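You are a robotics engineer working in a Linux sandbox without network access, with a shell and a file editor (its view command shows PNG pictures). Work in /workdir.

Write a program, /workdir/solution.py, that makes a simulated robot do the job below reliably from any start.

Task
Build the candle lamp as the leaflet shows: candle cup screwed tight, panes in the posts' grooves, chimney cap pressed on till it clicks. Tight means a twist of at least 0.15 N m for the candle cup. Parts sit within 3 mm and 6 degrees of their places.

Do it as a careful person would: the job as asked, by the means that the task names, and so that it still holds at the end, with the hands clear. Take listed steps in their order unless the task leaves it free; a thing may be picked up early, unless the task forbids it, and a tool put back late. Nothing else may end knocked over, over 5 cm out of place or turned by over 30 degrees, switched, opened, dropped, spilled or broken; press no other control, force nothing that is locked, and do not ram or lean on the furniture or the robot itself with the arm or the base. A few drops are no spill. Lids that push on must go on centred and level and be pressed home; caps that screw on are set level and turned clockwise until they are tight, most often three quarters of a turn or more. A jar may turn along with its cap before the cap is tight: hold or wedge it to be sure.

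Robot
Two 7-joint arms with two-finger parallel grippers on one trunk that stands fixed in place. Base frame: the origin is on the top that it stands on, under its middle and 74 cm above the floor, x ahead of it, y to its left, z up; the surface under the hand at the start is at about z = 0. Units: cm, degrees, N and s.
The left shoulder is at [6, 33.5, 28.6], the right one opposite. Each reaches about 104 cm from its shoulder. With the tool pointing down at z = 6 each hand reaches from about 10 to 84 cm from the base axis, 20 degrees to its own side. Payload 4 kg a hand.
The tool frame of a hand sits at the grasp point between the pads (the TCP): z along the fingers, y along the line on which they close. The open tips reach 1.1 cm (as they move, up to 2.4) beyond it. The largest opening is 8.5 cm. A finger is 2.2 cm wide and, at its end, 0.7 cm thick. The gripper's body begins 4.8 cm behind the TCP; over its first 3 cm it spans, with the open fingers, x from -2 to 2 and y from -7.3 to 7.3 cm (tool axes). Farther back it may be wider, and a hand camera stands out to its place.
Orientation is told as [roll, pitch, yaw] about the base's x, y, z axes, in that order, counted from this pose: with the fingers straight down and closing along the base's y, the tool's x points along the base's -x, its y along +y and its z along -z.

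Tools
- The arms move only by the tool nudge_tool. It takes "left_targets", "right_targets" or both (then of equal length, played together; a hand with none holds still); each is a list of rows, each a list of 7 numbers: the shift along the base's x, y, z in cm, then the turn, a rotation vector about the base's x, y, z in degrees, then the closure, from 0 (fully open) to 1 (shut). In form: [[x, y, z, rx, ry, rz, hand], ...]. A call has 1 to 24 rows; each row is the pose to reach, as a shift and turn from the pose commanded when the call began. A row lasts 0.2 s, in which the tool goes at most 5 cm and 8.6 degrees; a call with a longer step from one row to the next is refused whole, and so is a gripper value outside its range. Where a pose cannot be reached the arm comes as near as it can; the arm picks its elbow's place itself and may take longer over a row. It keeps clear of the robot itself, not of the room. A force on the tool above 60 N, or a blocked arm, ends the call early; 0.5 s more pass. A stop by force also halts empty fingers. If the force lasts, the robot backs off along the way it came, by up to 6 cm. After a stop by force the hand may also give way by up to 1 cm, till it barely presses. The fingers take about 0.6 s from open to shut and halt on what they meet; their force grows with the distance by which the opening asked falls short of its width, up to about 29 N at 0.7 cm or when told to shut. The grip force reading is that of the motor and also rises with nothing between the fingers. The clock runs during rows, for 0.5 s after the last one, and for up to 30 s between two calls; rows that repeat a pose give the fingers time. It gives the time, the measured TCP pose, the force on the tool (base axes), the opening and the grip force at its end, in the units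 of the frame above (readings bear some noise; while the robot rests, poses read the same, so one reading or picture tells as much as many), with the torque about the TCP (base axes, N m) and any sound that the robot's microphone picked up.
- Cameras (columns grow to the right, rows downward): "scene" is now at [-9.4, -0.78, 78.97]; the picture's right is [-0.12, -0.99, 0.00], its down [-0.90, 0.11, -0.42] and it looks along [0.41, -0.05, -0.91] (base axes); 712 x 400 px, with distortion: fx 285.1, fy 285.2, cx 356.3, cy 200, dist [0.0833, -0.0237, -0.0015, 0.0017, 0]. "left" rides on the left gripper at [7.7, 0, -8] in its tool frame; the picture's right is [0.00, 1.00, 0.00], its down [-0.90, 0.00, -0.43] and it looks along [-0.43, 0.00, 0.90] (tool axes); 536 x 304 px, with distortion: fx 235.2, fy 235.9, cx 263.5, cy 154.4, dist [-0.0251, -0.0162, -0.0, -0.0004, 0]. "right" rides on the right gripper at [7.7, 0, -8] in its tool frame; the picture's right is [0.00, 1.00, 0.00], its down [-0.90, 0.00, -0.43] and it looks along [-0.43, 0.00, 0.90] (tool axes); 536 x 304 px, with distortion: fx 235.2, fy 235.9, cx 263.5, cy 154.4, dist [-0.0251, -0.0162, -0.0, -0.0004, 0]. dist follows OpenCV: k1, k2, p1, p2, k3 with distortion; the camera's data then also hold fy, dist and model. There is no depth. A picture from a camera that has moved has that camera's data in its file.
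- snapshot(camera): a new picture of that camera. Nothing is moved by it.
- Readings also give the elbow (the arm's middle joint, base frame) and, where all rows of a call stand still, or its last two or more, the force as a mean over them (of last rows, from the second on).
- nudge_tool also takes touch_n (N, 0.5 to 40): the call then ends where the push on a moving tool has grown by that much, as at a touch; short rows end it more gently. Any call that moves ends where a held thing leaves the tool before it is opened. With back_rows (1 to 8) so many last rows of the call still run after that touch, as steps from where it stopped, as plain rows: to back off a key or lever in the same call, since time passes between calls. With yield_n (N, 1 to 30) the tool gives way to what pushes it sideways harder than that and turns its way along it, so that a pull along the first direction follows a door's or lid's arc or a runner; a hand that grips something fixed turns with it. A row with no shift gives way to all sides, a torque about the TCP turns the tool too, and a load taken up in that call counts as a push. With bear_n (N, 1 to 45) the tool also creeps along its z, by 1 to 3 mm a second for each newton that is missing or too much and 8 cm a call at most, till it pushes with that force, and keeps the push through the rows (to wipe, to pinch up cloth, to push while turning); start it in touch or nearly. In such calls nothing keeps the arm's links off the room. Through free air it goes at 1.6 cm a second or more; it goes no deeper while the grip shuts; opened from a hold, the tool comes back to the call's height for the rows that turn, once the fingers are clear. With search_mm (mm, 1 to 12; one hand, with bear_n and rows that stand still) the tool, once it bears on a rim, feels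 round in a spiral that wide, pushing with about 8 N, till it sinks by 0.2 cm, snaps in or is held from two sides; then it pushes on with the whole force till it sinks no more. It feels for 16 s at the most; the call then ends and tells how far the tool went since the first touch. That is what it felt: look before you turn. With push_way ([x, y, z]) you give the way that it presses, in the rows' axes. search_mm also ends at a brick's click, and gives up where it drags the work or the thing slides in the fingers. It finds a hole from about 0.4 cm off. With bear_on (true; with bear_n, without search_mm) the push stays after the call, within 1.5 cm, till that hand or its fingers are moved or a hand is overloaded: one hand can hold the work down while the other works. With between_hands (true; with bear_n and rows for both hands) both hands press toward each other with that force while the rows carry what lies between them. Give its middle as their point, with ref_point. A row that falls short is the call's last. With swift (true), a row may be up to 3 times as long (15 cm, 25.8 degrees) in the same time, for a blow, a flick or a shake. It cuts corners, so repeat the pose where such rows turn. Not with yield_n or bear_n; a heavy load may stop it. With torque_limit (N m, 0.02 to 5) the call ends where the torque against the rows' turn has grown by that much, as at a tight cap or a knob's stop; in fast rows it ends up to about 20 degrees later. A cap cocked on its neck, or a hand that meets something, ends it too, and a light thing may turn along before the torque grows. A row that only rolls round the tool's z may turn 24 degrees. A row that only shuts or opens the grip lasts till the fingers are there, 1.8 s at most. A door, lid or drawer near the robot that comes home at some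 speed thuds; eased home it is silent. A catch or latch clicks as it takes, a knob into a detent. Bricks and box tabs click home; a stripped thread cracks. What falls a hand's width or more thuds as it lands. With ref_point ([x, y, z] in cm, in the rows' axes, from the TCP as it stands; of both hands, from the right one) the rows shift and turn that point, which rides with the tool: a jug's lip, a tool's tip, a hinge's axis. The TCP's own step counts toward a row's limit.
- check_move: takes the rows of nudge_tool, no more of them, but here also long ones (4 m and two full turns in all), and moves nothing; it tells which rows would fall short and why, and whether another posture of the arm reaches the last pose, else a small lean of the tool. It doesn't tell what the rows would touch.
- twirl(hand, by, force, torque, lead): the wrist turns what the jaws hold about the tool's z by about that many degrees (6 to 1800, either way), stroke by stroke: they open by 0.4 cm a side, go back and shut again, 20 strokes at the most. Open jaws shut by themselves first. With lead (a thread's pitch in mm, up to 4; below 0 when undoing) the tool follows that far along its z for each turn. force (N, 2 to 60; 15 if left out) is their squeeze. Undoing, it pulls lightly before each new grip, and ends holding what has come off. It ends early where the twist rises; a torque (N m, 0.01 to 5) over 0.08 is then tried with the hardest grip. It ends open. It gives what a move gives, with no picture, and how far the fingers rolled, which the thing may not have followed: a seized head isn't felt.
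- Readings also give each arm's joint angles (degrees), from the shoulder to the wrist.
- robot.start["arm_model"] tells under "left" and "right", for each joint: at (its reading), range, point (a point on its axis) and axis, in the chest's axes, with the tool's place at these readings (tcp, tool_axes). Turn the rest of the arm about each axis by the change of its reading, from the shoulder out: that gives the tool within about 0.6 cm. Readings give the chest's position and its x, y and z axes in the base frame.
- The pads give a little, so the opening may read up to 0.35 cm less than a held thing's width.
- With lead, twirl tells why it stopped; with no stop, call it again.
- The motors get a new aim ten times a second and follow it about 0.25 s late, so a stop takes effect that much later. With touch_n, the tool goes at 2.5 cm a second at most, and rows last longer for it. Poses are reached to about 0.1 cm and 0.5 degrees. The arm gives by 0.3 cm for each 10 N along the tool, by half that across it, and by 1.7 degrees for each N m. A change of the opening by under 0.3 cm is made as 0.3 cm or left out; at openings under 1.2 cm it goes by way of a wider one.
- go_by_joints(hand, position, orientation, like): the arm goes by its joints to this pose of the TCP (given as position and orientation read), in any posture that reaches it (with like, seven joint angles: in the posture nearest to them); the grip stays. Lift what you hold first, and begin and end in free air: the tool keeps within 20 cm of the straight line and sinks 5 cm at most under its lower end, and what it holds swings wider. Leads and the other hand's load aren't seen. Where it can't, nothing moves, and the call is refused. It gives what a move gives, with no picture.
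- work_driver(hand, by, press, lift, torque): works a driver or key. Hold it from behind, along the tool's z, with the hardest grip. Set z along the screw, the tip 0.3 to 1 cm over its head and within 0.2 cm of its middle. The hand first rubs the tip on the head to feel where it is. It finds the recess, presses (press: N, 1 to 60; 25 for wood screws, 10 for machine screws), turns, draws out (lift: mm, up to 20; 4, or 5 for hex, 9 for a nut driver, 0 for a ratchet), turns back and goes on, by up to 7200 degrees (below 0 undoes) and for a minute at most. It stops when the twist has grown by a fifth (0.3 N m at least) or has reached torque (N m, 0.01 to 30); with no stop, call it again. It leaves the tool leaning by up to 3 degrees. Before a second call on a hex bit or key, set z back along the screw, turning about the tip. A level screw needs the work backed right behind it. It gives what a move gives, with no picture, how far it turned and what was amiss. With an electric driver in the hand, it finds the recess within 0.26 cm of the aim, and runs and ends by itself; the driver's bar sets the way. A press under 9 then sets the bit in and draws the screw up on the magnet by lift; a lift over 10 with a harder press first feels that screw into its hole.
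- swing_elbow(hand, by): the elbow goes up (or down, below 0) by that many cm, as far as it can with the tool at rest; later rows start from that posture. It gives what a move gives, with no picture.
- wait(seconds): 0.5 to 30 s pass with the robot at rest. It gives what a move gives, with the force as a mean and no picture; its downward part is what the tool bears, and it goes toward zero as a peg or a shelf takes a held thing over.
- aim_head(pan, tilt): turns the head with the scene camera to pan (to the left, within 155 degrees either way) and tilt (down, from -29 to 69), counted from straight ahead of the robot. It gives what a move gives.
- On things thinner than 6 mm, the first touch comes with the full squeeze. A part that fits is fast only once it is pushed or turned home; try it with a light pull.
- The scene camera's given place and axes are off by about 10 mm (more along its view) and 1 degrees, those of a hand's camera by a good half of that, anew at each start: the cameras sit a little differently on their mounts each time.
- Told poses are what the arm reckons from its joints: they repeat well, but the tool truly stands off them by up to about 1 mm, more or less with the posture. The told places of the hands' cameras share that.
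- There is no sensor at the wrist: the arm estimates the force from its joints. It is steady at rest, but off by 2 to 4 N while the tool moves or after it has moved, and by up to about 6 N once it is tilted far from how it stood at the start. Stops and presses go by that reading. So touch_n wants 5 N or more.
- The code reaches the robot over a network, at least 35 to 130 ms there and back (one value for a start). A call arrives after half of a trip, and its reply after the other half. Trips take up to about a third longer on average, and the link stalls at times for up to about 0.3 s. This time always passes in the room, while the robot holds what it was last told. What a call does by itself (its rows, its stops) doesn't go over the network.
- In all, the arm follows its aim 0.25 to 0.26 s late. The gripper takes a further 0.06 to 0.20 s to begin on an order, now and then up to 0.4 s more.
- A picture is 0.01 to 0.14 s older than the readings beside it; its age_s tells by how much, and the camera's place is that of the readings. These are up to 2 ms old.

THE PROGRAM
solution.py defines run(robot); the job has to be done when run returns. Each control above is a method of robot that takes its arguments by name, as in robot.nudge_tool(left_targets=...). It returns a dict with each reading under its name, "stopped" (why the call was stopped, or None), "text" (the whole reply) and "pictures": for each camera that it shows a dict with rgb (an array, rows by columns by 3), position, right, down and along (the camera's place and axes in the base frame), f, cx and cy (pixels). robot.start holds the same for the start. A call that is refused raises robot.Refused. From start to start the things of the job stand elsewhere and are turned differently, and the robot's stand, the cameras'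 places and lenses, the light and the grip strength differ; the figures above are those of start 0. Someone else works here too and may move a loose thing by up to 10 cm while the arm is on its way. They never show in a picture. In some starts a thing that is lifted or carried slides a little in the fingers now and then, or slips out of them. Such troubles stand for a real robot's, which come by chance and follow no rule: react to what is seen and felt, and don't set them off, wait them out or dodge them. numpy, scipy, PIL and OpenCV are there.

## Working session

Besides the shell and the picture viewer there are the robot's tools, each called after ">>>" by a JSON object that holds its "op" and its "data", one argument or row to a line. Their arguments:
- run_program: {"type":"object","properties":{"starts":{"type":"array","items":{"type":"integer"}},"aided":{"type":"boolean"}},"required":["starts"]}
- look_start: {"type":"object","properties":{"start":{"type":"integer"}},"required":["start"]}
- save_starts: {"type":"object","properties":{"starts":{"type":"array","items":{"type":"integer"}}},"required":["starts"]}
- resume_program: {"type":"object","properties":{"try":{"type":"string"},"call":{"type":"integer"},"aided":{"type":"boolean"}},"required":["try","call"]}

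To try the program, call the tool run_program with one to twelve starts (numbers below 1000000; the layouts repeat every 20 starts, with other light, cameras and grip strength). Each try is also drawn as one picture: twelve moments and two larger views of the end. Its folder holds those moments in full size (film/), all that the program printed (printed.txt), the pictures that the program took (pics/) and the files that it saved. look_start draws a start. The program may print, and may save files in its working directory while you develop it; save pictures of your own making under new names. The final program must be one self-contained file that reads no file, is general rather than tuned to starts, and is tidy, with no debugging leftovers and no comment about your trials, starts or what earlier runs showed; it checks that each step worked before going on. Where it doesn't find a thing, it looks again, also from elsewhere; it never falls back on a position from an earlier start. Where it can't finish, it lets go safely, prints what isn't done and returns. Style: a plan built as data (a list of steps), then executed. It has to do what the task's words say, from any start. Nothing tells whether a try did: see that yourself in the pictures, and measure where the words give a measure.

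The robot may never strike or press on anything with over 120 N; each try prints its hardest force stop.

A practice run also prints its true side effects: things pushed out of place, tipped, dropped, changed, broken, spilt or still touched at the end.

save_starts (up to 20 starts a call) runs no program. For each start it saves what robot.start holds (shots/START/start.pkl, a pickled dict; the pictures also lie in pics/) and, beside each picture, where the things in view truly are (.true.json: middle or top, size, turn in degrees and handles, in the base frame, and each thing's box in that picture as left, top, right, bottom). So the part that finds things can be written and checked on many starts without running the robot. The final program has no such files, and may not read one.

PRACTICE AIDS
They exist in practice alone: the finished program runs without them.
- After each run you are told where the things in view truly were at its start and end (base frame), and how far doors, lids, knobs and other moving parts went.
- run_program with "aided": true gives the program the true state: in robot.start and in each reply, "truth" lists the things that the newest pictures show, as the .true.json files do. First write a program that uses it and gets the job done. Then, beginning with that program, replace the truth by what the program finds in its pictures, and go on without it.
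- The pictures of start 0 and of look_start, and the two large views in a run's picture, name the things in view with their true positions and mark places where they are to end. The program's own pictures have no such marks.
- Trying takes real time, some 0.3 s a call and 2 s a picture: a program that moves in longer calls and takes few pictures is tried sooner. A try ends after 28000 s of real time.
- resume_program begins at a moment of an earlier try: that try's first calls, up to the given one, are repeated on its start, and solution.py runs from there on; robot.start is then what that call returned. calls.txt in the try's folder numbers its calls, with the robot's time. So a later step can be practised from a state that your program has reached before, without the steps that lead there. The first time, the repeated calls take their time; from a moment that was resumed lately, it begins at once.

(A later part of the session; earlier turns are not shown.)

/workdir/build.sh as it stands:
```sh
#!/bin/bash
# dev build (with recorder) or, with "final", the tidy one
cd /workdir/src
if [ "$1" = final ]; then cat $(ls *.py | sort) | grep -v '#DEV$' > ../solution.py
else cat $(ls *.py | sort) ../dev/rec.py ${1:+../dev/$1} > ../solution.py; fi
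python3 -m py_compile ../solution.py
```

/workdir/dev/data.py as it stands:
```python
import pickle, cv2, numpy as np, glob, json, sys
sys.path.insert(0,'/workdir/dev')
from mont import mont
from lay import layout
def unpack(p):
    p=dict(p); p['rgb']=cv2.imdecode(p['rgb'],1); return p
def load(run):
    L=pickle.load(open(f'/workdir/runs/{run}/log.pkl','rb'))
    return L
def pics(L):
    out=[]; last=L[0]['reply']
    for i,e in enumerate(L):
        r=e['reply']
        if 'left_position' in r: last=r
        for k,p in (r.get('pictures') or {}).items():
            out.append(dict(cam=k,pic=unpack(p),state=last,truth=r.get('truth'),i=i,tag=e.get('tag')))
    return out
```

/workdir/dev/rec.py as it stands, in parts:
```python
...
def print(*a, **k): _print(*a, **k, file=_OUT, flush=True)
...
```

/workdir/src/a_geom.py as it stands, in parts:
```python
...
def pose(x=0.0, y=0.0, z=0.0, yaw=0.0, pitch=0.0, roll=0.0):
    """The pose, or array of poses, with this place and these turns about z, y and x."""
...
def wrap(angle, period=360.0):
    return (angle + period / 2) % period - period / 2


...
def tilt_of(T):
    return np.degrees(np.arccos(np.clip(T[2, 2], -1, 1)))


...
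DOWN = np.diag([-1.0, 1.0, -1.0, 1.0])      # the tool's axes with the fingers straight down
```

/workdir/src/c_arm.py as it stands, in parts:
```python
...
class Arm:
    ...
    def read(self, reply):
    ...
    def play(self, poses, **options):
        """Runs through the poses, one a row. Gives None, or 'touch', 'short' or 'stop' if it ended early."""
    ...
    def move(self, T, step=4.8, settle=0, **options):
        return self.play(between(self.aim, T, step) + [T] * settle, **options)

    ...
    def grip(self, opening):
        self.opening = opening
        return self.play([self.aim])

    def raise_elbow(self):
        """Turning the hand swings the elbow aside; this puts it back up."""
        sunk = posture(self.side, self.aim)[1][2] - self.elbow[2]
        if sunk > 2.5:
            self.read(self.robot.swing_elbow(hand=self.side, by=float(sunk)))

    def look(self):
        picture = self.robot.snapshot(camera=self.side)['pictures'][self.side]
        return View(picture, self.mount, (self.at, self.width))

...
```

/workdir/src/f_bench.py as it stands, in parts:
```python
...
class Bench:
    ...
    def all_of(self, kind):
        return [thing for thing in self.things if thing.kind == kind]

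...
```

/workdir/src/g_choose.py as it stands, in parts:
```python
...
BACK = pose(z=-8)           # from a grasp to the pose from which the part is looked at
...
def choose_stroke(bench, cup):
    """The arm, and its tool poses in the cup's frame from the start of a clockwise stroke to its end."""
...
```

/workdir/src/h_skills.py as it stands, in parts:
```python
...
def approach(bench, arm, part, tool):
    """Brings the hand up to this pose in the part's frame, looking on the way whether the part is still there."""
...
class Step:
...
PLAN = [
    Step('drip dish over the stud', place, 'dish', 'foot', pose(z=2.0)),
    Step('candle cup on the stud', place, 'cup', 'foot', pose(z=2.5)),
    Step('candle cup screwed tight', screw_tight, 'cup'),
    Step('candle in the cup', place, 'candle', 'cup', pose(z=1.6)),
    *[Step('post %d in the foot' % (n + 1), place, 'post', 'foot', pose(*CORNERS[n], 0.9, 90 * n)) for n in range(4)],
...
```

```bash
cd /workdir && diff /tmp/src_022/h_skills.py src/h_skills.py; diff /tmp/src_022/g_choose.py src/g_choose.py; cat dev/he2.py dev/he3.py | head -150
```

```text
5,8d4
< class Retry(Trouble):
<     """The part or the lamp was not as expected; the step starts over."""
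< 
< 
14c10
<     """Refines the pose of a part that stands on the table. False if the view does not show it there."""
---
>     """Refines the pose of a part that stands on the table. False if the view should show it there and does not."""
15a12,13
>     if sum(len(view.visible_edges(thing, bench.things)) for thing in bench.things if thing.rides_on(part)) < 8:
>         return True
29c27
<         raise Retry('the %s has moved' % part.kind)
---
>         raise Trouble('the %s has moved' % part.kind)
31c29
<         raise Retry('the grooves face another way')
---
>         raise Trouble('the grooves face another way')
36c34
<         raise Retry('the hand does not get to the %s' % part.kind)
---
>         raise Trouble('the hand does not get to the %s' % part.kind)
47c45
<         raise Retry('the fingers miss the %s' % kind)
---
>         raise Trouble('the fingers miss the %s' % kind)
65c63,65
<     arm.rise(3.0, step=1.0)
---
>     if arm.rise(3.0, step=1.0):
>         arm.failures.append(arm.aim)
>         raise Trouble('the %s does not come up' % part.kind)
105c105,108
<         lower(arm, tool, -0.4)
---
>         lower(arm, tool, -0.7)
>     if how.shove and arm.at[2, 3] - tool[2, 3] > 0.15:
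>         print('   shove from', (arm.at-tool)[:3,3]) #DEV
>         arm.move(shifted(tool, dz=-0.7), step=0.2, touch_n=how.shove)
110,111c113,114
< def feel_in(arm, tool, how, pokes):
<     """Pokes at, and then around, the tool pose that should seat the held part. True once it is down.
---
> def likeliest_spot(misses):
>     """Where the seat most likely is, given the x, y and height at which pokes were blocked.
113,114c116
<     The part may have slid down in the fingers, so a poke is in if it ends clearly deeper than the seat's rim
<     should be, or than another poke has ended.
---
>     A seat may have a lead-in, on which a poke that nearly meets it ends a little lower.
116,138c118,127
<     grid = np.stack(np.meshgrid(*[np.arange(-0.5, 0.51, 0.02)] * 2), -1).reshape(-1, 2)
<     chance = (1 + (norm(grid) / 0.12) ** 2) ** -2
<     target = (tool @ inv(arm.at) @ arm.held.at)[:2, 3]
<     rim, start, ends, lags = how.entry, how.entry + 1.9, [], [np.zeros(2)]
<     for _ in range(pokes):
<         spot = grid[cv2.GaussianBlur(chance.reshape(51, 51), (0, 0), 2.5).argmax()]
<         sent = spot - np.mean(lags, 0)
<         if ends and min(ends)[0] < rim - how.catch:
<             sent = np.array(ends.pop(ends.index(min(ends)))[1:])
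<         height = poke(arm, shifted(tool, *sent), how, start)
<         got = arm.held.at[:2, 3] - target
<         print('     spot', spot, 'got', got) #DEV
<         if height < rim - how.catch:
<             if height > rim - how.entry + 0.15:
<                 arm.rise(-0.5 - height, step=0.2, touch_n=11)
<                 print('   push', (arm.at-tool)[:3,3], arm.force) #DEV
<             return True
<         ends.append((height, *sent))
<         lags.append(got - sent)
<         rim = max(rim, height)
<         start = rim + (0.5 if min(ends)[0] < rim - how.catch else min(how.entry, 1.2) + 0.2)
<         chance *= (1 - 0.85 * np.exp(-(norm(grid - got) / 0.07) ** 4)) * (1 - 0.4 * (norm(grid - spot) < 0.07))
<     return False
---
>     spots = np.stack(np.meshgrid(*[np.linspace(-0.5, 0.5, 51)] * 2), -1).reshape(-1, 2)
>     chance = (1 + (norm(spots) / 0.12) ** 2) ** -2
>     if misses:
>         misses = np.array(misses)
>         gaps = norm(spots[:, None] - misses[:, :2])
>         rims = misses[:, 2] + np.array([0, 0.11])[:, None, None] * np.clip((0.18 - gaps) / 0.09, 0, 1)
>         uneven = rims - np.median(rims, -1, keepdims=True)
>         chance *= (1 - 0.8 * np.exp(-(gaps / 0.07) ** 4)).prod(-1)
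>         chance *= (0.1 + np.exp(-(uneven / 0.04) ** 2)).prod(-1).sum(0)
>     return spots[cv2.GaussianBlur(chance.reshape(51, 51), (0, 0), 2.5).argmax()]
141,143c130,159
< def put(bench, arm, base, seat):
<     """Carries the held part over this seat on the base and feels it in. False if it does not go in."""
<     part, how, root = arm.held, HANDLING[arm.held.kind], root_of(base)
---
> def feel_in(arm, tool, how):
>     """Pokes at, and then around, the tool pose that should seat the held part; yields whether it is down.
> 
>     The part may have slid down in the fingers, so a poke is in if it ends clearly deeper than the seat's rim
>     should be, or than another poke has ended.
>     """
>     bottom = (inv(arm.at) @ arm.held.at)[:, 3]
>     rim, start, misses, aims, lags = how.entry, how.entry + 1.9, [], {}, [np.zeros(2)]
>     while True:
>         if aims and min(aims) < rim - how.catch:
>             aim, start = aims.pop(min(aims)), rim + 0.5
>         else:
>             aim = likeliest_spot(misses) - np.mean(lags, 0)
>         height = poke(arm, shifted(tool, *aim), how, start)
>         got = ((arm.at - tool) @ bottom)[:2]
>         print('     aim', aim, 'got', got) #DEV
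>         down = -0.55 < height < rim - how.catch
>         if down and height > rim - how.entry + 0.15 and not how.shove:
>             arm.rise(-0.5 - height, step=0.2, touch_n=11)
>             print('   push', (arm.at-tool)[:3,3], arm.force) #DEV
>         yield down
>         misses.append([*got, height])
>         lags.append(got - aim)
>         aims[height], rim = aim, max(rim, height)
>         start = rim + min(how.entry, 1.2) + 0.2
> 
> 
> def put(bench, arm, base, seat, how):
>     """Carries the held part over this seat on the base and feels it in, looking again after every few pokes."""
>     part, root, aimed, pokes = arm.held, root_of(base), None, None
148,153c164,167
<     for pokes in (4, 7, 12):
<         while True:
<             bench.go(arm, peek_pose(part.kind, base.at @ seat, tool()))
<             view = arm.look()
<             if still_there(bench, view, root):
<                 break
---
>     for look in range(6):
>         bench.go(arm, peek_pose(how, base.at @ seat, tool()))
>         view = arm.look()
>         if not still_there(bench, view, root):
154a169
>             continue
155a171,173
>         if aimed is None or look == 4 or norm((tool() - aimed)[:3, 3]) > 0.25:
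>             aimed = tool()
>             pokes = feel_in(arm, aimed, how)
157,159c175,176
<         if feel_in(arm, tool(), how, pokes):
<             stayed = base is not root or still_there(bench, arm.look(), root) and norm((root.at - before)[:2, 3]) < 0.5
<             if stayed:
---
>         if any(islice(pokes, 4)):
>             if base is not root or still_there(bench, arm.look(), root) and norm((root.at - before)[:2, 3]) < 0.5:
161c178,179
<                 return True
---
>                 return
>             aimed = None
164c182
<     return False
---
>     raise Trouble('the %s does not go in' % part.kind)
176,182c194,203
<     """Returns the held part to its rack, or to its spot on the table."""
<     if parent is None:
<         tool = local @ inv(inv(arm.at) @ arm.held.at)
<         bench.go(arm, shifted(tool, dz=2.5))
<         lower(arm, tool, -0.3)
<     elif not put(bench, arm, parent, local):
<         raise Trouble('the %s does not go back' % arm.held.kind)
---
>     """Returns the held part to where it came from; failing that, sets it down below the hand."""
>     how = HANDLING[arm.held.kind]
>     with suppress(Trouble):
>         if parent is None:
>             bench.go(arm, shifted(local @ inv(inv(arm.at) @ arm.held.at), dz=3))
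>         else:
>             put(bench, arm, parent, local, replace(how, entry=1.4, catch=0.5) if parent.kind in RACKED else how)
>     with suppress(Slipped):
>         if arm.width > how.width / 2:
>             arm.rise(-arm.held.at[2, 3] - 0.3, step=0.3, touch_n=5)
186c207
< def sits_right(bench, arm, part):
---
> def shows_seated(bench, arm, part):
190,194c211,217
<     share = fit([view], bench.things, {part: [0.15, 0.15, 0.15, 1.5 * (part.kind in ('post', 'frame', 'roof')), 1.5, 1.5]})
<     off = unpose(inv(seat) @ part.local)
<     print('   placed', round(share,2), off) #DEV
<     part.local = seat @ pose(off[0], off[1], 0, off[3]) if part.kind in ('frame', 'roof') else seat
<     return True
---
>     square = part.kind in ('frame', 'roof')
>     share = fit([view], bench.things, {part: [0.15, 0.15, 0.4, 1.5, 3, 3] if square else [0.15] * 3 + [0, 1.5, 1.5]})
>     off = inv(seat) @ part.local
>     print('   placed', round(share,2), unpose(off)) #DEV
>     seated = share > 0.3 and norm(off[:3, 3]) < (0.35 if square else 0.6) and tilt_of(off) < (3 if square else 8)
>     part.local = seat @ pose(*off[:2, 3], 0, unpose(off)[3]) if square and seated else seat
>     return seated
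201,202c224,226
<     like = [step for step in steps if step.kind == steps[0].kind and step.action is place]
<     loose = [part for part in bench.all_of(steps[0].kind) if not part.rides_on(bench.foot)]
---
>     parts = bench.all_of(steps[0].kind)
>     loose = [part for part in parts if part is bench.doubted] or [part for part in parts if not part.rides_on(bench.foot)]
>     like = [step for step in steps if step.kind == steps[0].kind and step.action is place][:len(loose)]
205c229
<     spaces = [(bench.space([part]), bench.space([part] + under)) for part in loose]
---
>     spaces = [(bench.space([part] + under * (part is bench.doubted)), bench.space([part] + under)) for part in loose]
212c236
<     """Takes a part and puts it in its seat."""
---
>     """Takes a part and puts it in its seat. One that feels in but does not look it is lifted and seated once more."""
221,228c245
<         try:
<             if not put(bench, arm, base, seat):
<                 raise Retry('the %s does not go in' % part.kind)
<         except Trouble as trouble:
<             if not isinstance(trouble, Slipped):
<                 print('   putting back:', trouble) #DEV
<                 put_back(bench, arm, *home)
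<             raise
---
>         put(bench, arm, base, seat, HANDLING[part.kind])
232a250,254
>     except Trouble as trouble:
>         if arm.held:
>             print('   putting back:', trouble) #DEV
>             put_back(bench, arm, *home)
>         raise
234c256,258
<     sits_right(bench, arm, part)
---
>     bench.doubted = None if shows_seated(bench, arm, part) or part is bench.doubted else part
>     if bench.doubted:
>         raise Trouble('the %s does not look seated' % part.kind)
262c286
<         raise Retry('the cup does not get tight')
---
>         raise Trouble('the cup does not get tight')
280c304
<         raise Retry('the cap does not click')
---
>         raise Trouble('the cap does not click')
315c339
<         except (Retry, Slipped) as trouble:
---
>         except Trouble as trouble:
329c353
<     except Trouble as trouble:
---
>     except (Trouble, robot.Refused) as trouble:
16a17
>     shove: float = 0.0      # the push, in N, that helps it over the lead-in of its seat
27,28c28,29
<     'candle': Handling(2.0, 3.3, 1.6, ROUND, ANY, 1.3, (0, 2)),
<     'post': Handling(1.8, 10.8, 1.9, [(0, 0, yaw) for yaw in QUARTERS], [0], 1.1, (0, 2)),
---
>     'candle': Handling(2.0, 3.3, 1.6, ROUND, ANY, 1.3, (0, 2), shove=13),
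>     'post': Handling(1.8, 10.8, 1.9, [(0, 0, yaw) for yaw in QUARTERS], [0], 1.1, (0, 2), shove=13),
48c49
< def peek_pose(kind, seat, tool):
---
> def peek_pose(how, seat, tool):
50c51
<     aside, up = HANDLING[kind].peek
---
>     aside, up = how.peek
52c53
<     return shifted(tool @ pose(y=abs(aside) * toward_part), dz=HANDLING[kind].entry + up)
---
>     return shifted(tool @ pose(y=abs(aside) * toward_part), dz=how.entry + up)
58c59
<     slack = joint_slack(arm.side, poses).min(0)
---
>     slack = slack_of(arm.side, poses).min(0)
83c84
<             cost = abs(lean) / 10 + strain(arm, space, how.width + how.room, [picks, picks @ BACK, shifted(picks, dz=4)])
---
>             cost = abs(lean) / 10 + strain(arm, space, how.width + how.room, [picks, picks @ BACK, shifted(picks, dz=3), shifted(picks, dz=9)])
85c86
<                                  [puts, puts @ BACK, peek_pose(part.kind, seat, puts), shifted(puts, dz=how.entry + 1)])
---
>                                  [puts, puts @ BACK, peek_pose(how, seat, puts), shifted(puts, dz=how.entry + 1)])
from he import *
def ends_shape(sp=0.15,side=0.8):
    s=Shape(side).block(1.8,1.8,1.1,12.6,edges='side'); s.spacing=sp
    s.block(1.8,1.8,1.1,12.6,edges='low high').block(0.9,0.9,12.6,13.7,edges='high side'); return s
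def est(v,P,p,pinch,shape,doubt):
    marks=Part('marks',np.eye(4),p,shape=shape); firm=pinch.local; best=(-1,)
    for dz in (0,-.7,-1.4,-2.1,-2.8,.7):
        pinch.local=firm@pose(z=dz); s=fit([v],P,{pinch:doubt},parts=[marks])
        if s-(0.03 if dz else 0)>best[0]: best=(s-(0.03 if dz else 0),pinch.local)
    pinch.local=best[1]; return best[0],unpose(inv(firm)@best[1])
def err(o,P,p,tool):
    Y=pose(yaw=unpose(tool.at@DOWN)[3])[:3,:3]; foot=[q for q in P if q.kind=='foot'][0]
    tf=[t for t in o['truth_all'] if t['name']=='lamp foot'][0]
    e=(o['truth']['centre']-carry(p.at,np.array([[0,0,6.85 if p.kind=='post' else 5.65]]))[0])@Y; f=(tf['centre']-foot.at[:3,3])@Y; f[2]=0
    return e,e-f
TR={}
for o in O:
    if o['run'] not in TR: TR[o['run']]={i:e['reply'].get('truth') for i,e in enumerate(load(o['run'])) if e['kind']=='snapshot'}
    o['truth_all']=TR[o['run']][o['call']]
if __name__=='__main__':
  Q=[o for o in O if o['kind']=='post' and o['truth'] and not o['run'].endswith(('35','31')) or o['call']==303 and o['run'].endswith('31')]
  for use in (1,0):
    E=np.array([np.r_[err(o,*[setup(o,use)[i] for i in (1,2,4)])] for o in Q]); print(use,stats(E))
  for doubt in ([.06,.03,.25,0,1,.3],):
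    E=[];R=[];t=time.time()
    for o in Q:
        v,P,p,pinch,tool=setup(o,0); s,d=est(v,P,p,pinch,ends_shape(),doubt); e=np.r_[err(o,P,p,tool)]; E.append(e)
        r=residual(o,P,p,tool) if o['end'] is not None else None
        if r is not None: R.append(r)
        if len(sys.argv)>1: print(o['run'],o['call'],round(s,2),d,e,o['truth']['tilt'],r)
    print(doubt,stats(E),stats(R),(time.time()-t)/len(Q))
from he2 import *
from scipy.stats import norm as N
from scipy.optimize import minimize
Ls={}
def pokes_of(o):
    if o['run'] not in Ls: Ls[o['run']]=[{'kind':e['kind'],'args':e.get('args'),'reply':{k:v for k,v in e['reply'].items() if k!='pictures'}} for e in load(o['run'])]
    L=Ls[o['run']]; side=L[o['call']]['args']['camera']; j=o['call']+1; out=[]; cur=None; w=o['view']['hand'][1]
    while L[j]['kind']!='snapshot' and abs(L[j]['reply'][side+'_grip_width']-w)<.3:
        a=L[j]['args']
        if a.get('touch_n') in (6,7,9): cur=tool_of(L[j]['reply'],side)
        elif cur is not None and a.get(side+'_targets') and a[side+'_targets'][-1][2]>.3: out.append(cur); cur=None
        j+=1
    if cur is not None: out.append(cur)
    return out
def loglik(D):
    D=np.array(D)
    def nll(q):
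        w,sx,sy,bx,by=q; f=lambda d,s:N.cdf((w-d)/abs(s))-N.cdf((-w-d)/abs(s)); p=np.clip(f(D[:,0]-bx,sx)*f(D[:,1]-by,sy),.003,.997)
        return -np.where(D[:,2]>0,np.log(p),np.log(1-p)).sum()
    r=minimize(nll,[.08,.05,.05,0,0],method='Nelder-Mead',options=dict(maxiter=3000)); return 'n %d in %d nll %.1f %s'%(len(D),D[:,2].sum(),r.fun,r.x.round(3).tolist())
def evaluate(Q,f):
    D=[];Z=[]
    for o in Q:
        v,P,p,pinch,tool=f(o); K=pokes_of(o)
        for i,T in enumerate(K):
            r=residual(dict(end=T),P,p,tool); ok=o['end'] is not None and i==len(K)-1 and T[2,3]-o['end'][2,3]<.2
            D.append([r[0],r[1],ok])
        if o['truth']: Z.append(err(o,P,p,tool)[1])
    return loglik(D)+'  '+stats(Z)
if __name__=='__main__':
  Q=[o for o in O if o['kind']=='post' and not o['run'].endswith(('35','31')) and (not o['truth'] or o['truth']['tilt']<3) and not (o['run']=='024_start39' and 170<o['call']<300) and (o['run'],o['call']) not in [('024_start27',172),('024_start39',162)]]
  for use in (1,0): print(use,evaluate(Q,lambda o:setup(o,use)))
  for doubt in ([0,.03,.25,0,1,.3],[0,0,.25,0,1,.3],[0,.03,.25,0,1,0],[0,.05,.25,0,0,0]):
    def f(o):
        v,P,p,pinch,tool=S=setup(o,0); est(v,P,p,pinch,ends_shape(),doubt); return S
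    print(doubt,evaluate(Q,f))
```

View /workdir/start0/pics/000_scene.png

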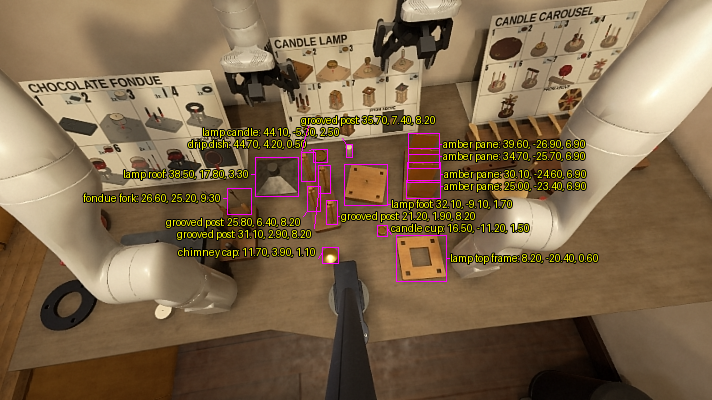

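```bash
cd /workdir && cat > dev/u3.py <<'EOF'
def experiment(bench, steps):
    robot=bench.robot; cup = bench.all_of('cup')[0]
    arm, stroke = choose_stroke(bench, cup); side=arm.side
    print('lean', tilt_of(cup.at@stroke[0]@DOWN), len(stroke))
    arm.opening = 3.8
    approach(bench, arm, cup, stroke[0])
    T0=cup.at@stroke[0]; c=cup.at[:3,3]; span=8*(len(stroke)-1)
    def at(a,dz=0): return pose(*c)@pose(z=dz,yaw=-a)@pose(*-c)@T0
    def show(n):
        arm.look(); d={t['name']:t for t in robot.truth}
        print(n,len(robot.log)-2,'tq',robot.last[side+'_wrist_torque'][2],'F',arm.force,'dz',(arm.at-T0)[2,3].round(2),'w',arm.width,robot.last[side+'_finger_force'],*[(k[-4:],d[k]['centre'],d[k]['yaw']) for k in('lamp foot','candle cup') if k in d], 'rel', wrap(d['lamp foot']['yaw']-d['candle cup']['yaw']))
    def turn(a,b,dz=0,step=8,**o): return arm.play([at(x,dz) for x in np.linspace(a,b,int(np.ceil(abs(b-a)/step))+1)[1:]],**o)
    def twirl(**k):
        r=robot.twirl(hand=side,**k); arm.read(r); arm.aim=arm.at.copy(); arm.opening=3.8
        print('TWIRL',k,[l for l in r['text'].split('\n') if not l.startswith(('left_','right_','chest','head'))])
    show('start'); print([t for t in robot.truth if t['name']=='candle cup'])
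    for k in range(9):
        arm.grip(0); turn(0,112,-.3); show(f'free{k}'); arm.grip(3.8); turn(112,0); arm.raise_elbow()
    arm.grip(0); arm.play([at(0,-.3)])
    for a in range(0,100,5): turn(a,a+5,-.3-a*.003,step=2.5); show(f'bear {1008+a+5}')
    arm.grip(3.8); turn(100,0); arm.raise_elbow()
    for k in range(3):
        arm.grip(0); arm.play([at(0,-.2)]); show('pressed')
        twirl(by=60,force=60,torque=.3,lead=(1,4,4)[k]); show('twirled'); arm.grip(3.8); arm.move(at(0))
    arm.grip(0)
    for dz in np.arange(.1,.85,.1): arm.play([at(0,-dz)]); print('axial',round(dz,1),(arm.at-T0)[2,3].round(2),arm.force)
    arm.grip(3.8)
    arm.move(arm.aim@BACK)
PLAN[2:]=[Step('experiment',experiment,'cup')]
EOF
./build.sh u3.py
```

```text
(no output)
```

>>> {"op": "run_program", "data": {
  "starts": [29,32],
  "aided": true
}}

```text
start 29: the program ran to its end; ended at 300 s after 193 calls; force stops 0; side effects: none; picture: runs/027_start29/film.png
truly, at the start (base frame, cm): lamp foot middle [23.9, -7.1, 1.7], turned 93.0 degrees; drip dish middle [40.8, -10.2, 0.5], turned -73.0 degrees; lamp candle middle [34.1, -7.4, 2.5], turned 178.0 degrees; grooved post middle [21.0, 2.9, 8.2], turned 87.0 degrees; grooved post middle [26.2, 6.7, 8.2], turned 177.0 degrees; grooved post middle [31.0, 2.4, 8.2], turned 87.0 degrees; grooved post middle [36.2, 6.2, 8.2], turned 87.0 degrees; amber pane middle [23.3, -20.7, 6.9], turned -86.0 degrees; amber pane middle [28.5, -20.3, 6.9], turned -86.0 degrees; amber pane middle [33.3, -20.0, 6.9], turned -86.0 degrees; amber pane middle [38.3, -19.6, 6.9], turned -86.0 degrees; lamp top frame middle [24.2, -35.7, 0.6], turned -88.0 degrees; lamp roof middle [38.4, 16.8, 3.3], turned -178.0 degrees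; candle cup middle [10.9, -12.7, 1.5], turned -47.0 degrees; chimney cap middle [13.6, -22.8, 1.1], turned -104.0 degrees; lamp leaflet middle [58.5, -11.5, 13.3], turned -91.0 degrees
truly, at the end (base frame, cm): lamp foot middle [23.9, -7.1, 1.7], turned -36.0 degrees; drip dish middle [23.8, -7.1, 2.4], turned -179.0 degrees; lamp candle middle [34.1, -7.4, 2.5], turned 178.0 degrees; grooved post middle [21.0, 2.9, 8.2], turned 87.0 degrees; grooved post middle [26.2, 6.7, 8.2], turned 177.0 degrees; grooved post middle [31.0, 2.4, 8.2], turned 87.0 degrees; grooved post middle [36.2, 6.2, 8.2], turned 87.0 degrees; amber pane middle [23.3, -20.7, 6.9], turned -86.0 degrees; amber pane middle [28.5, -20.3, 6.9], turned -86.0 degrees; amber pane middle [33.3, -20.0, 6.9], turned -86.0 degrees; amber pane middle [38.3, -19.6, 6.9], turned -86.0 degrees; lamp top frame middle [24.2, -35.7, 0.6], turned -88.0 degrees; lamp roof middle [38.4, 16.8, 3.3], turned -178.0 degrees; candle cup middle [23.9, -7.1, 3.7], turned -180.0 degrees; chimney cap middle [13.6, -22.8, 1.1], turned -104.0 degrees; carousel vane middle [44.3, -45.8, 2.9], turned 0.0 degrees

start 32: the program ran to its end; ended at 325 s after 206 calls; force stops 0; side effects: none; picture: runs/027_start32/film.png
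truly, at the start (base frame, cm): lamp foot middle [29.5, -8.0, 1.7], turned -90.0 degrees; drip dish middle [44.3, -0.6, 0.5], turned -91.0 degrees; lamp candle middle [45.2, -33.1, 2.5], turned -172.0 degrees; grooved post middle [19.7, 2.2, 8.2], turned 87.0 degrees; grooved post middle [24.9, 5.9, 8.2], turned 177.0 degrees; grooved post middle [29.7, 1.7, 8.2], turned 87.0 degrees; grooved post middle [34.9, 5.4, 8.2], turned 87.0 degrees; amber pane middle [22.3, -19.8, 6.9], turned -93.0 degrees; amber pane middle [27.5, -20.1, 6.9], turned -93.0 degrees; amber pane middle [32.3, -20.3, 6.9], turned -93.0 degrees; amber pane middle [37.3, -20.6, 6.9], turned -93.0 degrees; lamp top frame middle [23.1, -35.7, 0.6], turned -92.0 degrees; lamp roof middle [37.5, 17.8, 3.3], turned -86.0 degrees; candle cup middle [44.0, 7.3, 1.5], turned -158.0 degrees; chimney cap middle [42.3, -10.9, 1.1], turned -76.0 degrees; lamp leaflet middle [59.9, -6.7, 13.3], turned -89.0 degrees
truly, at the end (base frame, cm): lamp foot middle [29.6, -7.8, 1.7], turned 95.0 degrees; drip dish middle [29.6, -7.8, 2.4], turned 99.0 degrees; lamp candle middle [45.2, -33.1, 2.5], turned -172.0 degrees; grooved post middle [19.7, 2.2, 8.2], turned 87.0 degrees; grooved post middle [24.9, 6.0, 8.2], turned 177.0 degrees; grooved post middle [29.7, 1.8, 8.2], turned 87.0 degrees; grooved post middle [34.9, 5.5, 8.2], turned 87.0 degrees; amber pane middle [22.2, -20.0, 6.9], turned -92.0 degrees; amber pane middle [27.5, -20.2, 6.9], turned -92.0 degrees; amber pane middle [32.2, -20.4, 6.9], turned -92.0 degrees; amber pane middle [37.2, -20.6, 6.9], turned -92.0 degrees; lamp top frame middle [23.1, -35.7, 0.6], turned -92.0 degrees; lamp roof middle [37.5, 17.8, 3.3], turned -86.0 degrees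; candle cup middle [29.6, -7.8, 3.7], turned 8.0 degrees; chimney cap middle [42.3, -10.9, 1.1], turned -76.0 degrees; carousel vane middle [44.3, -45.8, 2.9], turned 0.0 degrees
```

```bash
cd /workdir; for s in 29 32; do echo == $s; sed -n '/^lean/,$p' runs/027_start$s/out.txt | cut -c1-700; done
```

```text
== 29
lean 1.2074182697257333e-06 22
   sight foot 0.84 [0.02 0.   0.08]
start 69 tq 0.06 F [-1.   0.9  1.8] dz 0.02 w 3.96 0.0 ('foot', [23.9, -7.2, 1.7], 93.0) (' cup', [23.9, -7.2, 4.0], -44.0) rel 137.0
[{'name': 'candle cup', 'centre': [23.9, -7.2, 4.0], 'size': [2.7, 2.7, 3.0], 'yaw': -44.0, 'tilt': 0, 'foot_top_z': [2.5, 5.5]}]
free0 72 tq 0.0 F [-3.   1.7  4.4] dz -0.02 w 2.6 19.7 ('foot', [23.8, -7.1, 1.7], 93.0) (' cup', [23.8, -7.1, 4.0], -156.0) rel -111.0
free1 77 tq -0.04 F [-1.8  0.6  2.8] dz -0.11 w 2.68 20.0 ('foot', [23.9, -7.2, 1.7], 93.0) (' cup', [23.9, -7.2, 3.9], 92.0) rel 1.0
free2 82 tq -0.02 F [-0.3  1.5  4.3] dz -0.12 w 2.68 20.3 ('foot', [23.9, -7.2, 1.7], 93.0) (' cup', [23.9, -7.2, 3.9], -20.0) rel 113.0
free3 87 tq -0.12 F [1.5 1.5 2.6] dz -0.07 w 2.64 19.6 ('foot', [23.9, -7.2, 1.7], 93.0) (' cup', [23.9, -7.2, 3.9], -132.0) rel -135.0
free4 92 tq -0.11 F [-2.5  1.   3. ] dz -0.05 w 2.64 19.9 ('foot', [23.9, -7.2, 1.7], 93.0) (' cup', [23.9, -7.2, 3.8], 116.0) rel -23.0
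free5 97 tq -0.03 F [-1.   0.   4.6] dz -0.05 w 2.68 19.7 ('foot', [23.9, -7.2, 1.7], 93.0) (' cup', [23.9, -7.2, 3.8], 4.0) rel 89.0
free6 102 tq -0.12 F [-1.  -0.8  3.2] dz -0.06 w 2.68 20.0 ('foot', [23.9, -7.2, 1.7], 93.0) (' cup', [23.9, -7.2, 3.8], -108.0) rel -159.0
free7 107 tq -0.08 F [-0.6  1.6  2.5] dz -0.07 w 2.64 19.5 ('foot', [23.9, -7.2, 1.7], 93.0) (' cup', [23.9, -7.2, 3.7], 142.0) rel -49.0
free8 112 tq -0.02 F [2.  0.2 2.6] dz -0.07 w 2.64 20.1 ('foot', [23.8, -7.2, 1.7], 93.0) (' cup', [23.8, -7.2, 3.7], 29.0) rel 64.0
bear 1013 118 tq -0.08 F [0.7 1.9 4.4] dz -0.01 w 2.68 19.8 ('foot', [23.8, -7.2, 1.7], 93.0) (' cup', [23.8, -7.2, 3.7], 24.0) rel 69.0
bear 1018 120 tq -0.17 F [1.2 1.7 4.2] dz -0.01 w 2.68 20.1 ('foot', [23.8, -7.2, 1.7], 93.0) (' cup', [23.8, -7.2, 3.7], 19.0) rel 74.0
bear 1023 122 tq -0.17 F [2.  1.9 4.2] dz -0.02 w 2.68 19.8 ('foot', [23.8, -7.2, 1.7], 93.0) (' cup', [23.8, -7.2, 3.7], 14.0) rel 79.0
bear 1028 124 tq -0.02 F [0.9 1.9 6.5] dz -0.02 w 2.68 19.5 ('foot', [23.8, -7.2, 1.7], 93.0) (' cup', [23.8, -7.2, 3.7], 9.0) rel 84.0
bear 1033 126 tq -0.01 F [0.4 1.6 7. ] dz -0.02 w 2.68 19.9 ('foot', [23.9, -7.2, 1.7], 93.0) (' cup', [23.9, -7.2, 3.7], 4.0) rel 89.0
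bear 1038 128 tq -0.12 F [-0.5  2.1  8.1] dz -0.02 w 2.68 19.6 ('foot', [23.9, -7.2, 1.7], 93.0) (' cup', [23.9, -7.2, 3.7], -1.0) rel 94.0
bear 1043 130 tq -0.08 F [0.8 1.3 9.5] dz -0.03 w 2.68 19.5 ('foot', [23.9, -7.2, 1.7], 93.0) (' cup', [23.9, -7.2, 3.7], -6.0) rel 99.0
bear 1048 132 tq -0.14 F [0.6 1.  7.4] dz -0.03 w 2.68 20.0 ('foot', [23.9, -7.2, 1.7], 93.0) (' cup', [23.9, -7.2, 3.7], -11.0) rel 104.0
bear 1053 134 tq -0.16 F [-0.1  1.   7.2] dz -0.04 w 2.68 20.2 ('foot', [23.9, -7.2, 1.7], 93.0) (' cup', [23.9, -7.2, 3.7], -16.0) rel 109.0
bear 1058 136 tq -0.19 F [0.2 2.1 6.6] dz -0.04 w 2.68 19.8 ('foot', [23.9, -7.2, 1.7], 93.0) (' cup', [23.9, -7.2, 3.7], -21.0) rel 114.0
bear 1063 138 tq 0.02 F [-1.   2.3  7.2] dz -0.05 w 2.68 19.8 ('foot', [23.9, -7.2, 1.7], 93.0) (' cup', [23.9, -7.2, 3.7], -26.0) rel 119.0
bear 1068 140 tq -0.11 F [-1.4  0.6  8.2] dz -0.06 w 2.68 19.9 ('foot', [23.9, -7.2, 1.7], 93.0) (' cup', [23.9, -7.2, 3.7], -31.0) rel 124.0
bear 1073 142 tq -0.06 F [-1.7  1.1  7.5] dz -0.07 w 2.68 20.1 ('foot', [23.9, -7.2, 1.7], 93.0) (' cup', [23.9, -7.2, 3.7], -36.0) rel 129.0
bear 1078 144 tq -0.02 F [-1.2  0.6  6.2] dz -0.08 w 2.68 20.3 ('foot', [23.9, -7.2, 1.7], 93.0) (' cup', [23.9, -7.2, 3.7], -40.0) rel 133.0
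bear 1083 146 tq -0.12 F [0.5 1.8 4.2] dz -0.17 w 2.68 19.3 ('foot', [23.9, -7.2, 1.7], 93.0) (' cup', [23.9, -7.2, 3.7], -41.0) rel 134.0
bear 1088 148 tq -0.2 F [2.  2.5 4.3] dz -0.24 w 2.68 19.8 ('foot', [23.9, -7.2, 1.7], 93.0) (' cup', [23.9, -7.2, 3.7], -41.0) rel 134.0
bear 1093 150 tq -0.18 F [1.5 0.7 3.8] dz -0.31 w 2.64 19.7 ('foot', [23.9, -7.2, 1.7], 93.0) (' cup', [23.9, -7.2, 3.7], -41.0) rel 134.0
bear 1098 152 tq -0.1 F [0.2 0.  4.5] dz -0.33 w 2.6 19.6 ('foot', [23.9, -7.2, 1.7], 93.0) (' cup', [23.9, -7.2, 3.7], -45.0) rel 138.0
bear 1103 154 tq 0.12 F [ 1.3 -1.   5. ] dz -0.34 w 2.6 19.6 ('foot', [23.9, -7.2, 1.7], 93.0) (' cup', [23.9, -7.2, 3.7], -48.0) rel 141.0
bear 1108 156 tq 0.17 F [ 1.3 -0.3  5.5] dz -0.36 w 2.64 19.8 ('foot', [23.9, -7.2, 1.7], 93.0) (' cup', [23.9, -7.2, 3.7], -51.0) rel 144.0
pressed 161 tq -0.04 F [-0.5 -1.4  2. ] dz 0.01 w 2.68 20.0 ('foot', [23.9, -7.2, 1.7], 93.0) (' cup', [23.9, -7.2, 3.7], -51.0) rel 144.0
TWIRL {'by': 60, 'force': 60, 'torque': 0.3, 'lead': 1} ['t: 260.5', 'fingers rolled: 60.0', 'strokes: 1']
twirled 163 tq -0.09 F [ 1.   1.3 -1.3] dz 0.01 w 4.08 0.0 ('foot', [23.8, -7.1, 1.7], 47.0) (' cup', [23.8, -7.1, 3.7], -96.0) rel 143.0
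pressed 168 tq -0.19 F [0.4 3.1 2.1] dz -0.09 w 2.68 19.5 ('foot', [23.8, -7.2, 1.7], 47.0) (' cup', [23.8, -7.2, 3.7], -96.0) rel 143.0
TWIRL {'by': 60, 'force': 60, 'torque': 0.3, 'lead': 4} ['t: 272.5', 'fingers rolled: 60.0', 'strokes: 1']
twirled 170 tq -0.02 F [ 1.2 -1.8 -2.1] dz -0.19 w 4.04 0.1 ('foot', [23.8, -7.0, 1.7], 12.0) (' cup', [23.8, -7.0, 3.7], -131.0) rel 143.0
pressed 175 tq -0.16 F [0.5 0.4 0.8] dz 0.01 w 2.64 19.6 ('foot', [23.9, -7.1, 1.7], 12.0) (' cup', [23.9, -7.1, 3.7], -132.0) rel 144.0
TWIRL {'by': 60, 'force': 60, 'torque': 0.3, 'lead': 4} ['t: 283.8', 'fingers rolled: 60.0', 'strokes: 1']
twirled 177 tq -0.1 F [-0.1 -1.5 -0.5] dz -0.09 w 4.0 0.0 ('foot', [23.9, -7.1, 1.7], -36.0) (' cup', [23.9, -7.1, 3.7], -180.0) rel 144.0
axial 0.1 -0.01 [0.  1.2 0.1]
axial 0.2 -0.01 [-0.2  1.7  2.2]
axial 0.3 -0.01 [-0.5  2.3  4.6]
axial 0.4 -0.01 [-0.7  2.9  6.6]
axial 0.5 -0.03 [-0.9  3.5  8.5]
axial 0.6 -0.16 [-1.   3.4  8.9]
axial 0.7 -0.16 [-1.   3.2  8.9]
axial 0.8 -0.29 [-0.4  3.6  8. ]
The lamp is built.
== 32
lean 1.4787793334710982e-06 22
   sight foot 0.81 [-0.01 -0.03  0.01]
start 82 tq 0.34 F [-0.2 -1.5  1.4] dz -0.01 w 3.95 0.1 ('foot', [29.5, -8.0, 1.7], -90.0) (' cup', [29.5, -8.0, 4.0], -158.0) rel 68.0
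[{'name': 'candle cup', 'centre': [29.5, -8.0, 4.0], 'size': [2.7, 2.7, 3.0], 'yaw': -158.0, 'tilt': 0, 'foot_top_z': [2.5, 5.5]}]
free0 85 tq 0.3 F [-0.6  4.1  9.5] dz 0.01 w 2.69 42.1 ('foot', [29.4, -8.0, 1.7], -90.0) (' cup', [29.4, -8.0, 4.0], 90.0) rel -180.0
free1 90 tq 0.26 F [-3.   1.9  6.7] dz 0.02 w 2.69 41.6 ('foot', [29.4, -8.0, 1.7], -90.0) (' cup', [29.4, -8.0, 3.9], -22.0) rel -68.0
free2 95 tq 0.28 F [-1.  -3.5  4.5] dz -0.01 w 2.59 41.7 ('foot', [29.1, -8.0, 1.7], -89.0) (' cup', [29.1, -8.0, 3.9], -134.0) rel 45.0
free3 100 tq 0.21 F [-1.5  0.7  6. ] dz -0.02 w 2.69 42.2 ('foot', [29.3, -8.1, 1.7], -89.0) (' cup', [29.3, -8.1, 3.9], 113.0) rel 158.0
free4 105 tq 0.42 F [-1.8 -2.5  4.7] dz -0.02 w 2.69 41.6 ('foot', [29.0, -7.9, 1.7], -90.0) (' cup', [29.0, -7.9, 3.8], 5.0) rel -95.0
free5 110 tq 0.23 F [-2.   1.2  5.8] dz -0.03 w 2.59 41.5 ('foot', [29.3, -8.0, 1.7], -90.0) (' cup', [29.3, -8.0, 3.8], -105.0) rel 15.0
free6 115 tq 0.26 F [-2.2  2.3  7.2] dz 0.04 w 2.69 41.6 ('foot', [29.3, -8.0, 1.7], -90.0) (' cup', [29.3, -8.0, 3.8], 143.0) rel 127.0
free7 120 tq 0.2 F [-1.2  0.9  6.5] dz 0.01 w 2.69 41.6 ('foot', [29.4, -8.1, 1.7], -90.0) (' cup', [29.4, -8.1, 3.8], 31.0) rel -121.0
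free8 125 tq 0.14 F [-0.7 -0.2  4.3] dz -0.06 w 2.62 42.0 ('foot', [29.4, -8.1, 1.7], -90.0) (' cup', [29.4, -8.1, 3.7], -81.0) rel -9.0
bear 1013 131 tq 0.29 F [-1.6  1.6  6.5] dz 0.04 w 2.62 42.2 ('foot', [29.4, -8.1, 1.7], -90.0) (' cup', [29.4, -8.1, 3.7], -86.0) rel -4.0
bear 1018 133 tq 0.02 F [-1.9  1.8  7. ] dz 0.04 w 2.62 41.7 ('foot', [29.4, -8.1, 1.7], -90.0) (' cup', [29.4, -8.1, 3.7], -91.0) rel 1.0
bear 1023 135 tq 0.15 F [-2.9  2.7  9.7] dz 0.04 w 2.62 42.1 ('foot', [29.4, -8.1, 1.7], -90.0) (' cup', [29.4, -8.1, 3.7], -96.0) rel 6.0
bear 1028 137 tq 0.18 F [-2.1  2.5  9.2] dz 0.04 w 2.62 41.6 ('foot', [29.4, -8.1, 1.7], -90.0) (' cup', [29.4, -8.1, 3.7], -101.0) rel 11.0
bear 1033 139 tq 0.1 F [-3.   2.1  8.7] dz 0.03 w 2.62 41.8 ('foot', [29.4, -8.1, 1.7], -90.0) (' cup', [29.4, -8.1, 3.7], -106.0) rel 16.0
bear 1038 141 tq 0.21 F [-3.3  2.6  8.9] dz 0.03 w 2.62 42.1 ('foot', [29.4, -8.1, 1.7], -90.0) (' cup', [29.4, -8.1, 3.7], -111.0) rel 21.0
bear 1043 143 tq 0.25 F [-3.5  2.5  8.8] dz 0.03 w 2.62 42.1 ('foot', [29.4, -8.1, 1.7], -90.0) (' cup', [29.4, -8.1, 3.7], -116.0) rel 26.0
bear 1048 145 tq 0.21 F [-2.4  0.2  8.6] dz 0.03 w 2.62 41.6 ('foot', [29.4, -8.1, 1.7], -90.0) (' cup', [29.4, -8.1, 3.7], -121.0) rel 31.0
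bear 1053 147 tq 0.12 F [-2.6  0.7  8.7] dz 0.03 w 2.62 41.9 ('foot', [29.4, -8.1, 1.7], -90.0) (' cup', [29.4, -8.1, 3.7], -126.0) rel 36.0
bear 1058 149 tq -0.01 F [-2.4  0.8  8.1] dz 0.03 w 2.62 41.7 ('foot', [29.4, -8.1, 1.7], -90.0) (' cup', [29.4, -8.1, 3.7], -131.0) rel 41.0
bear 1063 151 tq 0.11 F [-2.5  0.7 10.7] dz 0.03 w 2.62 42.6 ('foot', [29.4, -8.1, 1.7], -90.0) (' cup', [29.4, -8.1, 3.7], -136.0) rel 46.0
bear 1068 153 tq 0.18 F [-1.1  0.6 11.1] dz 0.03 w 2.62 42.0 ('foot', [29.4, -8.1, 1.7], -90.0) (' cup', [29.4, -8.1, 3.7], -141.0) rel 51.0
bear 1073 155 tq 0.23 F [-1.8  1.8 10.6] dz 0.02 w 2.62 41.8 ('foot', [29.4, -8.1, 1.7], -90.0) (' cup', [29.4, -8.1, 3.7], -146.0) rel 56.0
bear 1078 157 tq 0.2 F [-1.7  2.4 11. ] dz 0.02 w 2.62 42.0 ('foot', [29.4, -8.1, 1.7], -90.0) (' cup', [29.4, -8.1, 3.7], -151.0) rel 61.0
bear 1083 159 tq 0.1 F [-2.7  2.6 10.3] dz 0.02 w 2.62 42.1 ('foot', [29.4, -8.1, 1.7], -90.0) (' cup', [29.4, -8.1, 3.7], -156.0) rel 66.0
bear 1088 161 tq 0.21 F [-1.9  2.3 10.5] dz 0.02 w 2.62 41.7 ('foot', [29.4, -8.1, 1.7], -90.0) (' cup', [29.4, -8.1, 3.7], -161.0) rel 71.0
bear 1093 163 tq 0.63 F [-2.1  2.1 10.1] dz 0.01 w 2.62 41.8 ('foot', [29.4, -8.1, 1.7], -90.0) (' cup', [29.4, -8.1, 3.7], -165.0) rel 75.0
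bear 1098 165 tq 0.43 F [-1.7  2.3  9.9] dz 0.01 w 2.62 41.8 ('foot', [29.4, -8.1, 1.7], -90.0) (' cup', [29.4, -8.1, 3.7], -170.0) rel 80.0
bear 1103 167 tq 0.74 F [-1.4  2.4  9.7] dz 0.0 w 2.62 41.9 ('foot', [29.4, -8.1, 1.7], -90.0) (' cup', [29.4, -8.1, 3.7], -174.0) rel 84.0
bear 1108 169 tq 0.73 F [-0.8  2.2  9.7] dz -0.02 w 2.62 42.0 ('foot', [29.4, -8.1, 1.7], -92.0) (' cup', [29.4, -8.1, 3.7], -178.0) rel 86.0
pressed 174 tq 0.25 F [-3.4  2.4  6.3] dz 0.03 w 2.62 42.1 ('foot', [29.3, -8.0, 1.7], -91.0) (' cup', [29.3, -8.0, 3.7], -177.0) rel 86.0
TWIRL {'by': 60, 'force': 60, 'torque': 0.3, 'lead': 1} ['t: 283.3', 'fingers rolled: 60.0', 'strokes: 1']
twirled 176 tq 0.24 F [-0.1 -1.1  0.8] dz -0.01 w 4.03 0.1 ('foot', [29.4, -7.8, 1.7], -145.0) (' cup', [29.4, -7.8, 3.7], 129.0) rel 86.0
pressed 181 tq -0.04 F [-1.1  2.2  5.9] dz 0.08 w 2.59 42.3 ('foot', [29.5, -7.9, 1.7], -145.0) (' cup', [29.5, -7.9, 3.7], 129.0) rel 86.0
TWIRL {'by': 60, 'force': 60, 'torque': 0.3, 'lead': 4} ['t: 295.3', 'fingers rolled: 60.0', 'strokes: 1']
twirled 183 tq 0.28 F [ 0.4 -0.7  1. ] dz 0.08 w 3.92 0.1 ('foot', [29.6, -8.0, 1.7], 155.0) (' cup', [29.6, -8.0, 3.7], 69.0) rel 86.0
pressed 188 tq 0.16 F [-0.3  1.3  4.8] dz -0.04 w 2.59 41.6 ('foot', [29.5, -8.0, 1.7], 155.0) (' cup', [29.5, -8.0, 3.7], 69.0) rel 86.0
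TWIRL {'by': 60, 'force': 60, 'torque': 0.3, 'lead': 4} ['t: 307.7', 'fingers rolled: 60.0', 'strokes: 1']
twirled 190 tq 0.09 F [-0.5  0.3  0.5] dz -0.04 w 3.92 0.1 ('foot', [29.7, -7.9, 1.7], 95.0) (' cup', [29.7, -7.9, 3.7], 9.0) rel 86.0
axial 0.1 0.01 [-1.   1.2  2.4]
axial 0.2 0.01 [-1.3  1.8  4.4]
axial 0.3 0.01 [-1.6  2.4  6.5]
axial 0.4 0.01 [-1.8  2.9  8.6]
axial 0.5 0.01 [-2.1  3.4 10.5]
axial 0.6 0.01 [-2.5  4.  12.6]
axial 0.7 0.01 [-2.8  4.6 14.6]
axial 0.8 0.01 [-3.1  5.  16.6]
The lamp is built.
```

```bash
cd /workdir/dev && cat > pn.py <<'EOF'
"""pane pokes: sequence of touch calls with heights"""
from lib import *
import glob
for d in sorted(glob.glob('/workdir/runs/02[24]_start*')):
    run=d.split('/')[-1]; L=load(run); out={}
    for i,e in enumerate(L):
        if 'pane' in e.get('tag','') and e['kind']=='nudge_tool':
            a=e['args']; side='left' if 'left_targets' in a else 'right'; r=e['reply']
            if a.get('touch_n') in (6,7,9,11) and r[side+'_grip_width']<.5:
                out.setdefault(e['tag'][:6],[]).append('%s%.2f%s'%({6:'',7:"'",9:'"',11:'P'}[a['touch_n']],r[side+'_position'][2]-11.0,'*' if r['stopped'] else ''))
    for k,v in out.items(): print(run[-7:],k,' '.join(v))
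EOF
python3 pn.py | cut -c1-260
```

```text
_start0 pane 1 12.43 12.05 2.70 0.94*
_start0 pane 2 12.59 12.21 2.93 1.32* P1.31*
_start0 pane 3 12.41 12.39 12.34* 12.06 2.73 0.98*
_start0 pane 4 12.36 12.05 2.68 0.90*
start13 pane 1 12.43 12.04 2.68 0.91*
start13 pane 2 12.40 12.09 2.75 0.95*
start13 pane 3 12.43 12.07 2.74 0.94*
start13 pane 4 12.47 12.43* 12.03 2.74 0.99*
start19 pane 1 12.38 12.00 2.65 0.92*
start19 pane 2 12.38 12.02 2.65 0.90*
start19 pane 3 12.36 11.98 2.73 0.95*
start19 pane 4 12.32 12.00 2.71 0.86
_start2 pane 1 12.25 11.95 2.59 0.94*
_start2 pane 2 12.39 12.02 2.78 0.93*
_start2 pane 3 12.35 11.98 2.67 0.91*
_start2 pane 4 12.42 12.01 2.63 1.44* P1.43*
_start4 pane 1 12.43 12.03 2.75 1.92* P1.91*
_start4 pane 2 12.31 12.01 2.66 0.88*
_start4 pane 3 12.47 12.10 2.75 0.95*
_start4 pane 4 12.41 12.04 2.70 0.96*
_start6 pane 1 12.40 12.04 2.74 1.48* P1.47*
_start6 pane 2 12.41 12.00 2.73 0.96*
_start6 pane 3 12.34 11.99 2.63 0.89*
_start6 pane 4 12.37 11.97 2.72 0.94*
_start8 pane 1 12.37 11.96 2.74 0.92*
_start8 pane 2 12.25 11.95 2.65 0.85*
_start8 pane 3 12.36 11.98 2.65 0.96*
_start8 pane 4 12.44 12.01 2.74 0.95*
start27 pane 1 12.40 12.05 3.95* 12.01 3.97* 11.97 3.92* 12.06 3.93* 12.07 3.93* 12.03 3.93* 12.01 3.92* 12.04 3.91* 12.02 5.98* 11.99 4.15* 12.08 4.17* 12.04 4.14* 4.36* 4.38* 4.35* 4.35* 2.72 0.82*
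start29 pane 1 12.37 12.00 2.72 0.92*
start29 pane 2 12.95* 12.08 2.80 1.42* P1.41*
start29 pane 3 12.43 12.07 2.75 0.95*
start29 pane 4 12.40 12.40* 12.40* 12.41* 12.41* 11.99 2.68 0.93*
start30 pane 1 12.33 12.33* 12.38* 12.28* '11.98 2.68 1.88* P1.59*
start30 pane 2 12.45 12.07 2.96* '2.79 1.92* P0.95* 12.35 11.98 2.82 2.20* P0.96* 12.45 12.45* 12.02 3.78* 12.09 3.16* '2.80 2.39* P1.78*
start30 pane 3 12.38 12.38* 12.41* 12.41* 11.98 2.62 0.89* 12.42 12.42* 12.42* 12.00 2.67 0.89* 12.40 11.94 2.69 0.91* 13.48* 11.97 2.62 0.89* 12.36 11.97 2.69 0.91* 12.35 11.97 2.68 0.89* 2.17* 2.21* 2.31* 2.21* 2.23* 2.13* '0.72* 13.42* 13.45* 12.37* 11.96 2
start32 pane 1 12.92* 12.91* 12.91* 12.02 2.72 1.41* P1.41*
start32 pane 2 12.30 11.99 2.65 0.90*
start32 pane 3 12.41 12.03 2.75 0.94*
start32 pane 4 12.46 12.04 2.68 0.89*
start36 pane 1 12.40 12.05 2.68 0.91*
start36 pane 2 12.43 12.05 2.68 0.93*
start36 pane 3 12.43 12.03 2.73 0.95*
start36 pane 4 12.31 11.91 2.65 0.90*
start37 pane 1 12.35 11.95 2.69 1.53* P1.50*
start37 pane 2 12.39 12.04 2.72 0.94*
start37 pane 3 12.37 12.06 2.71 0.94*
start37 pane 4 12.37 11.94 2.69 0.91*
start39 pane 1 12.42 11.99 2.68 0.99*
start39 pane 2 12.32 11.98 2.66 0.86*
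start39 pane 3 12.44 12.02 2.74 0.93*
start39 pane 4 12.37 12.01 2.70 0.85*
```

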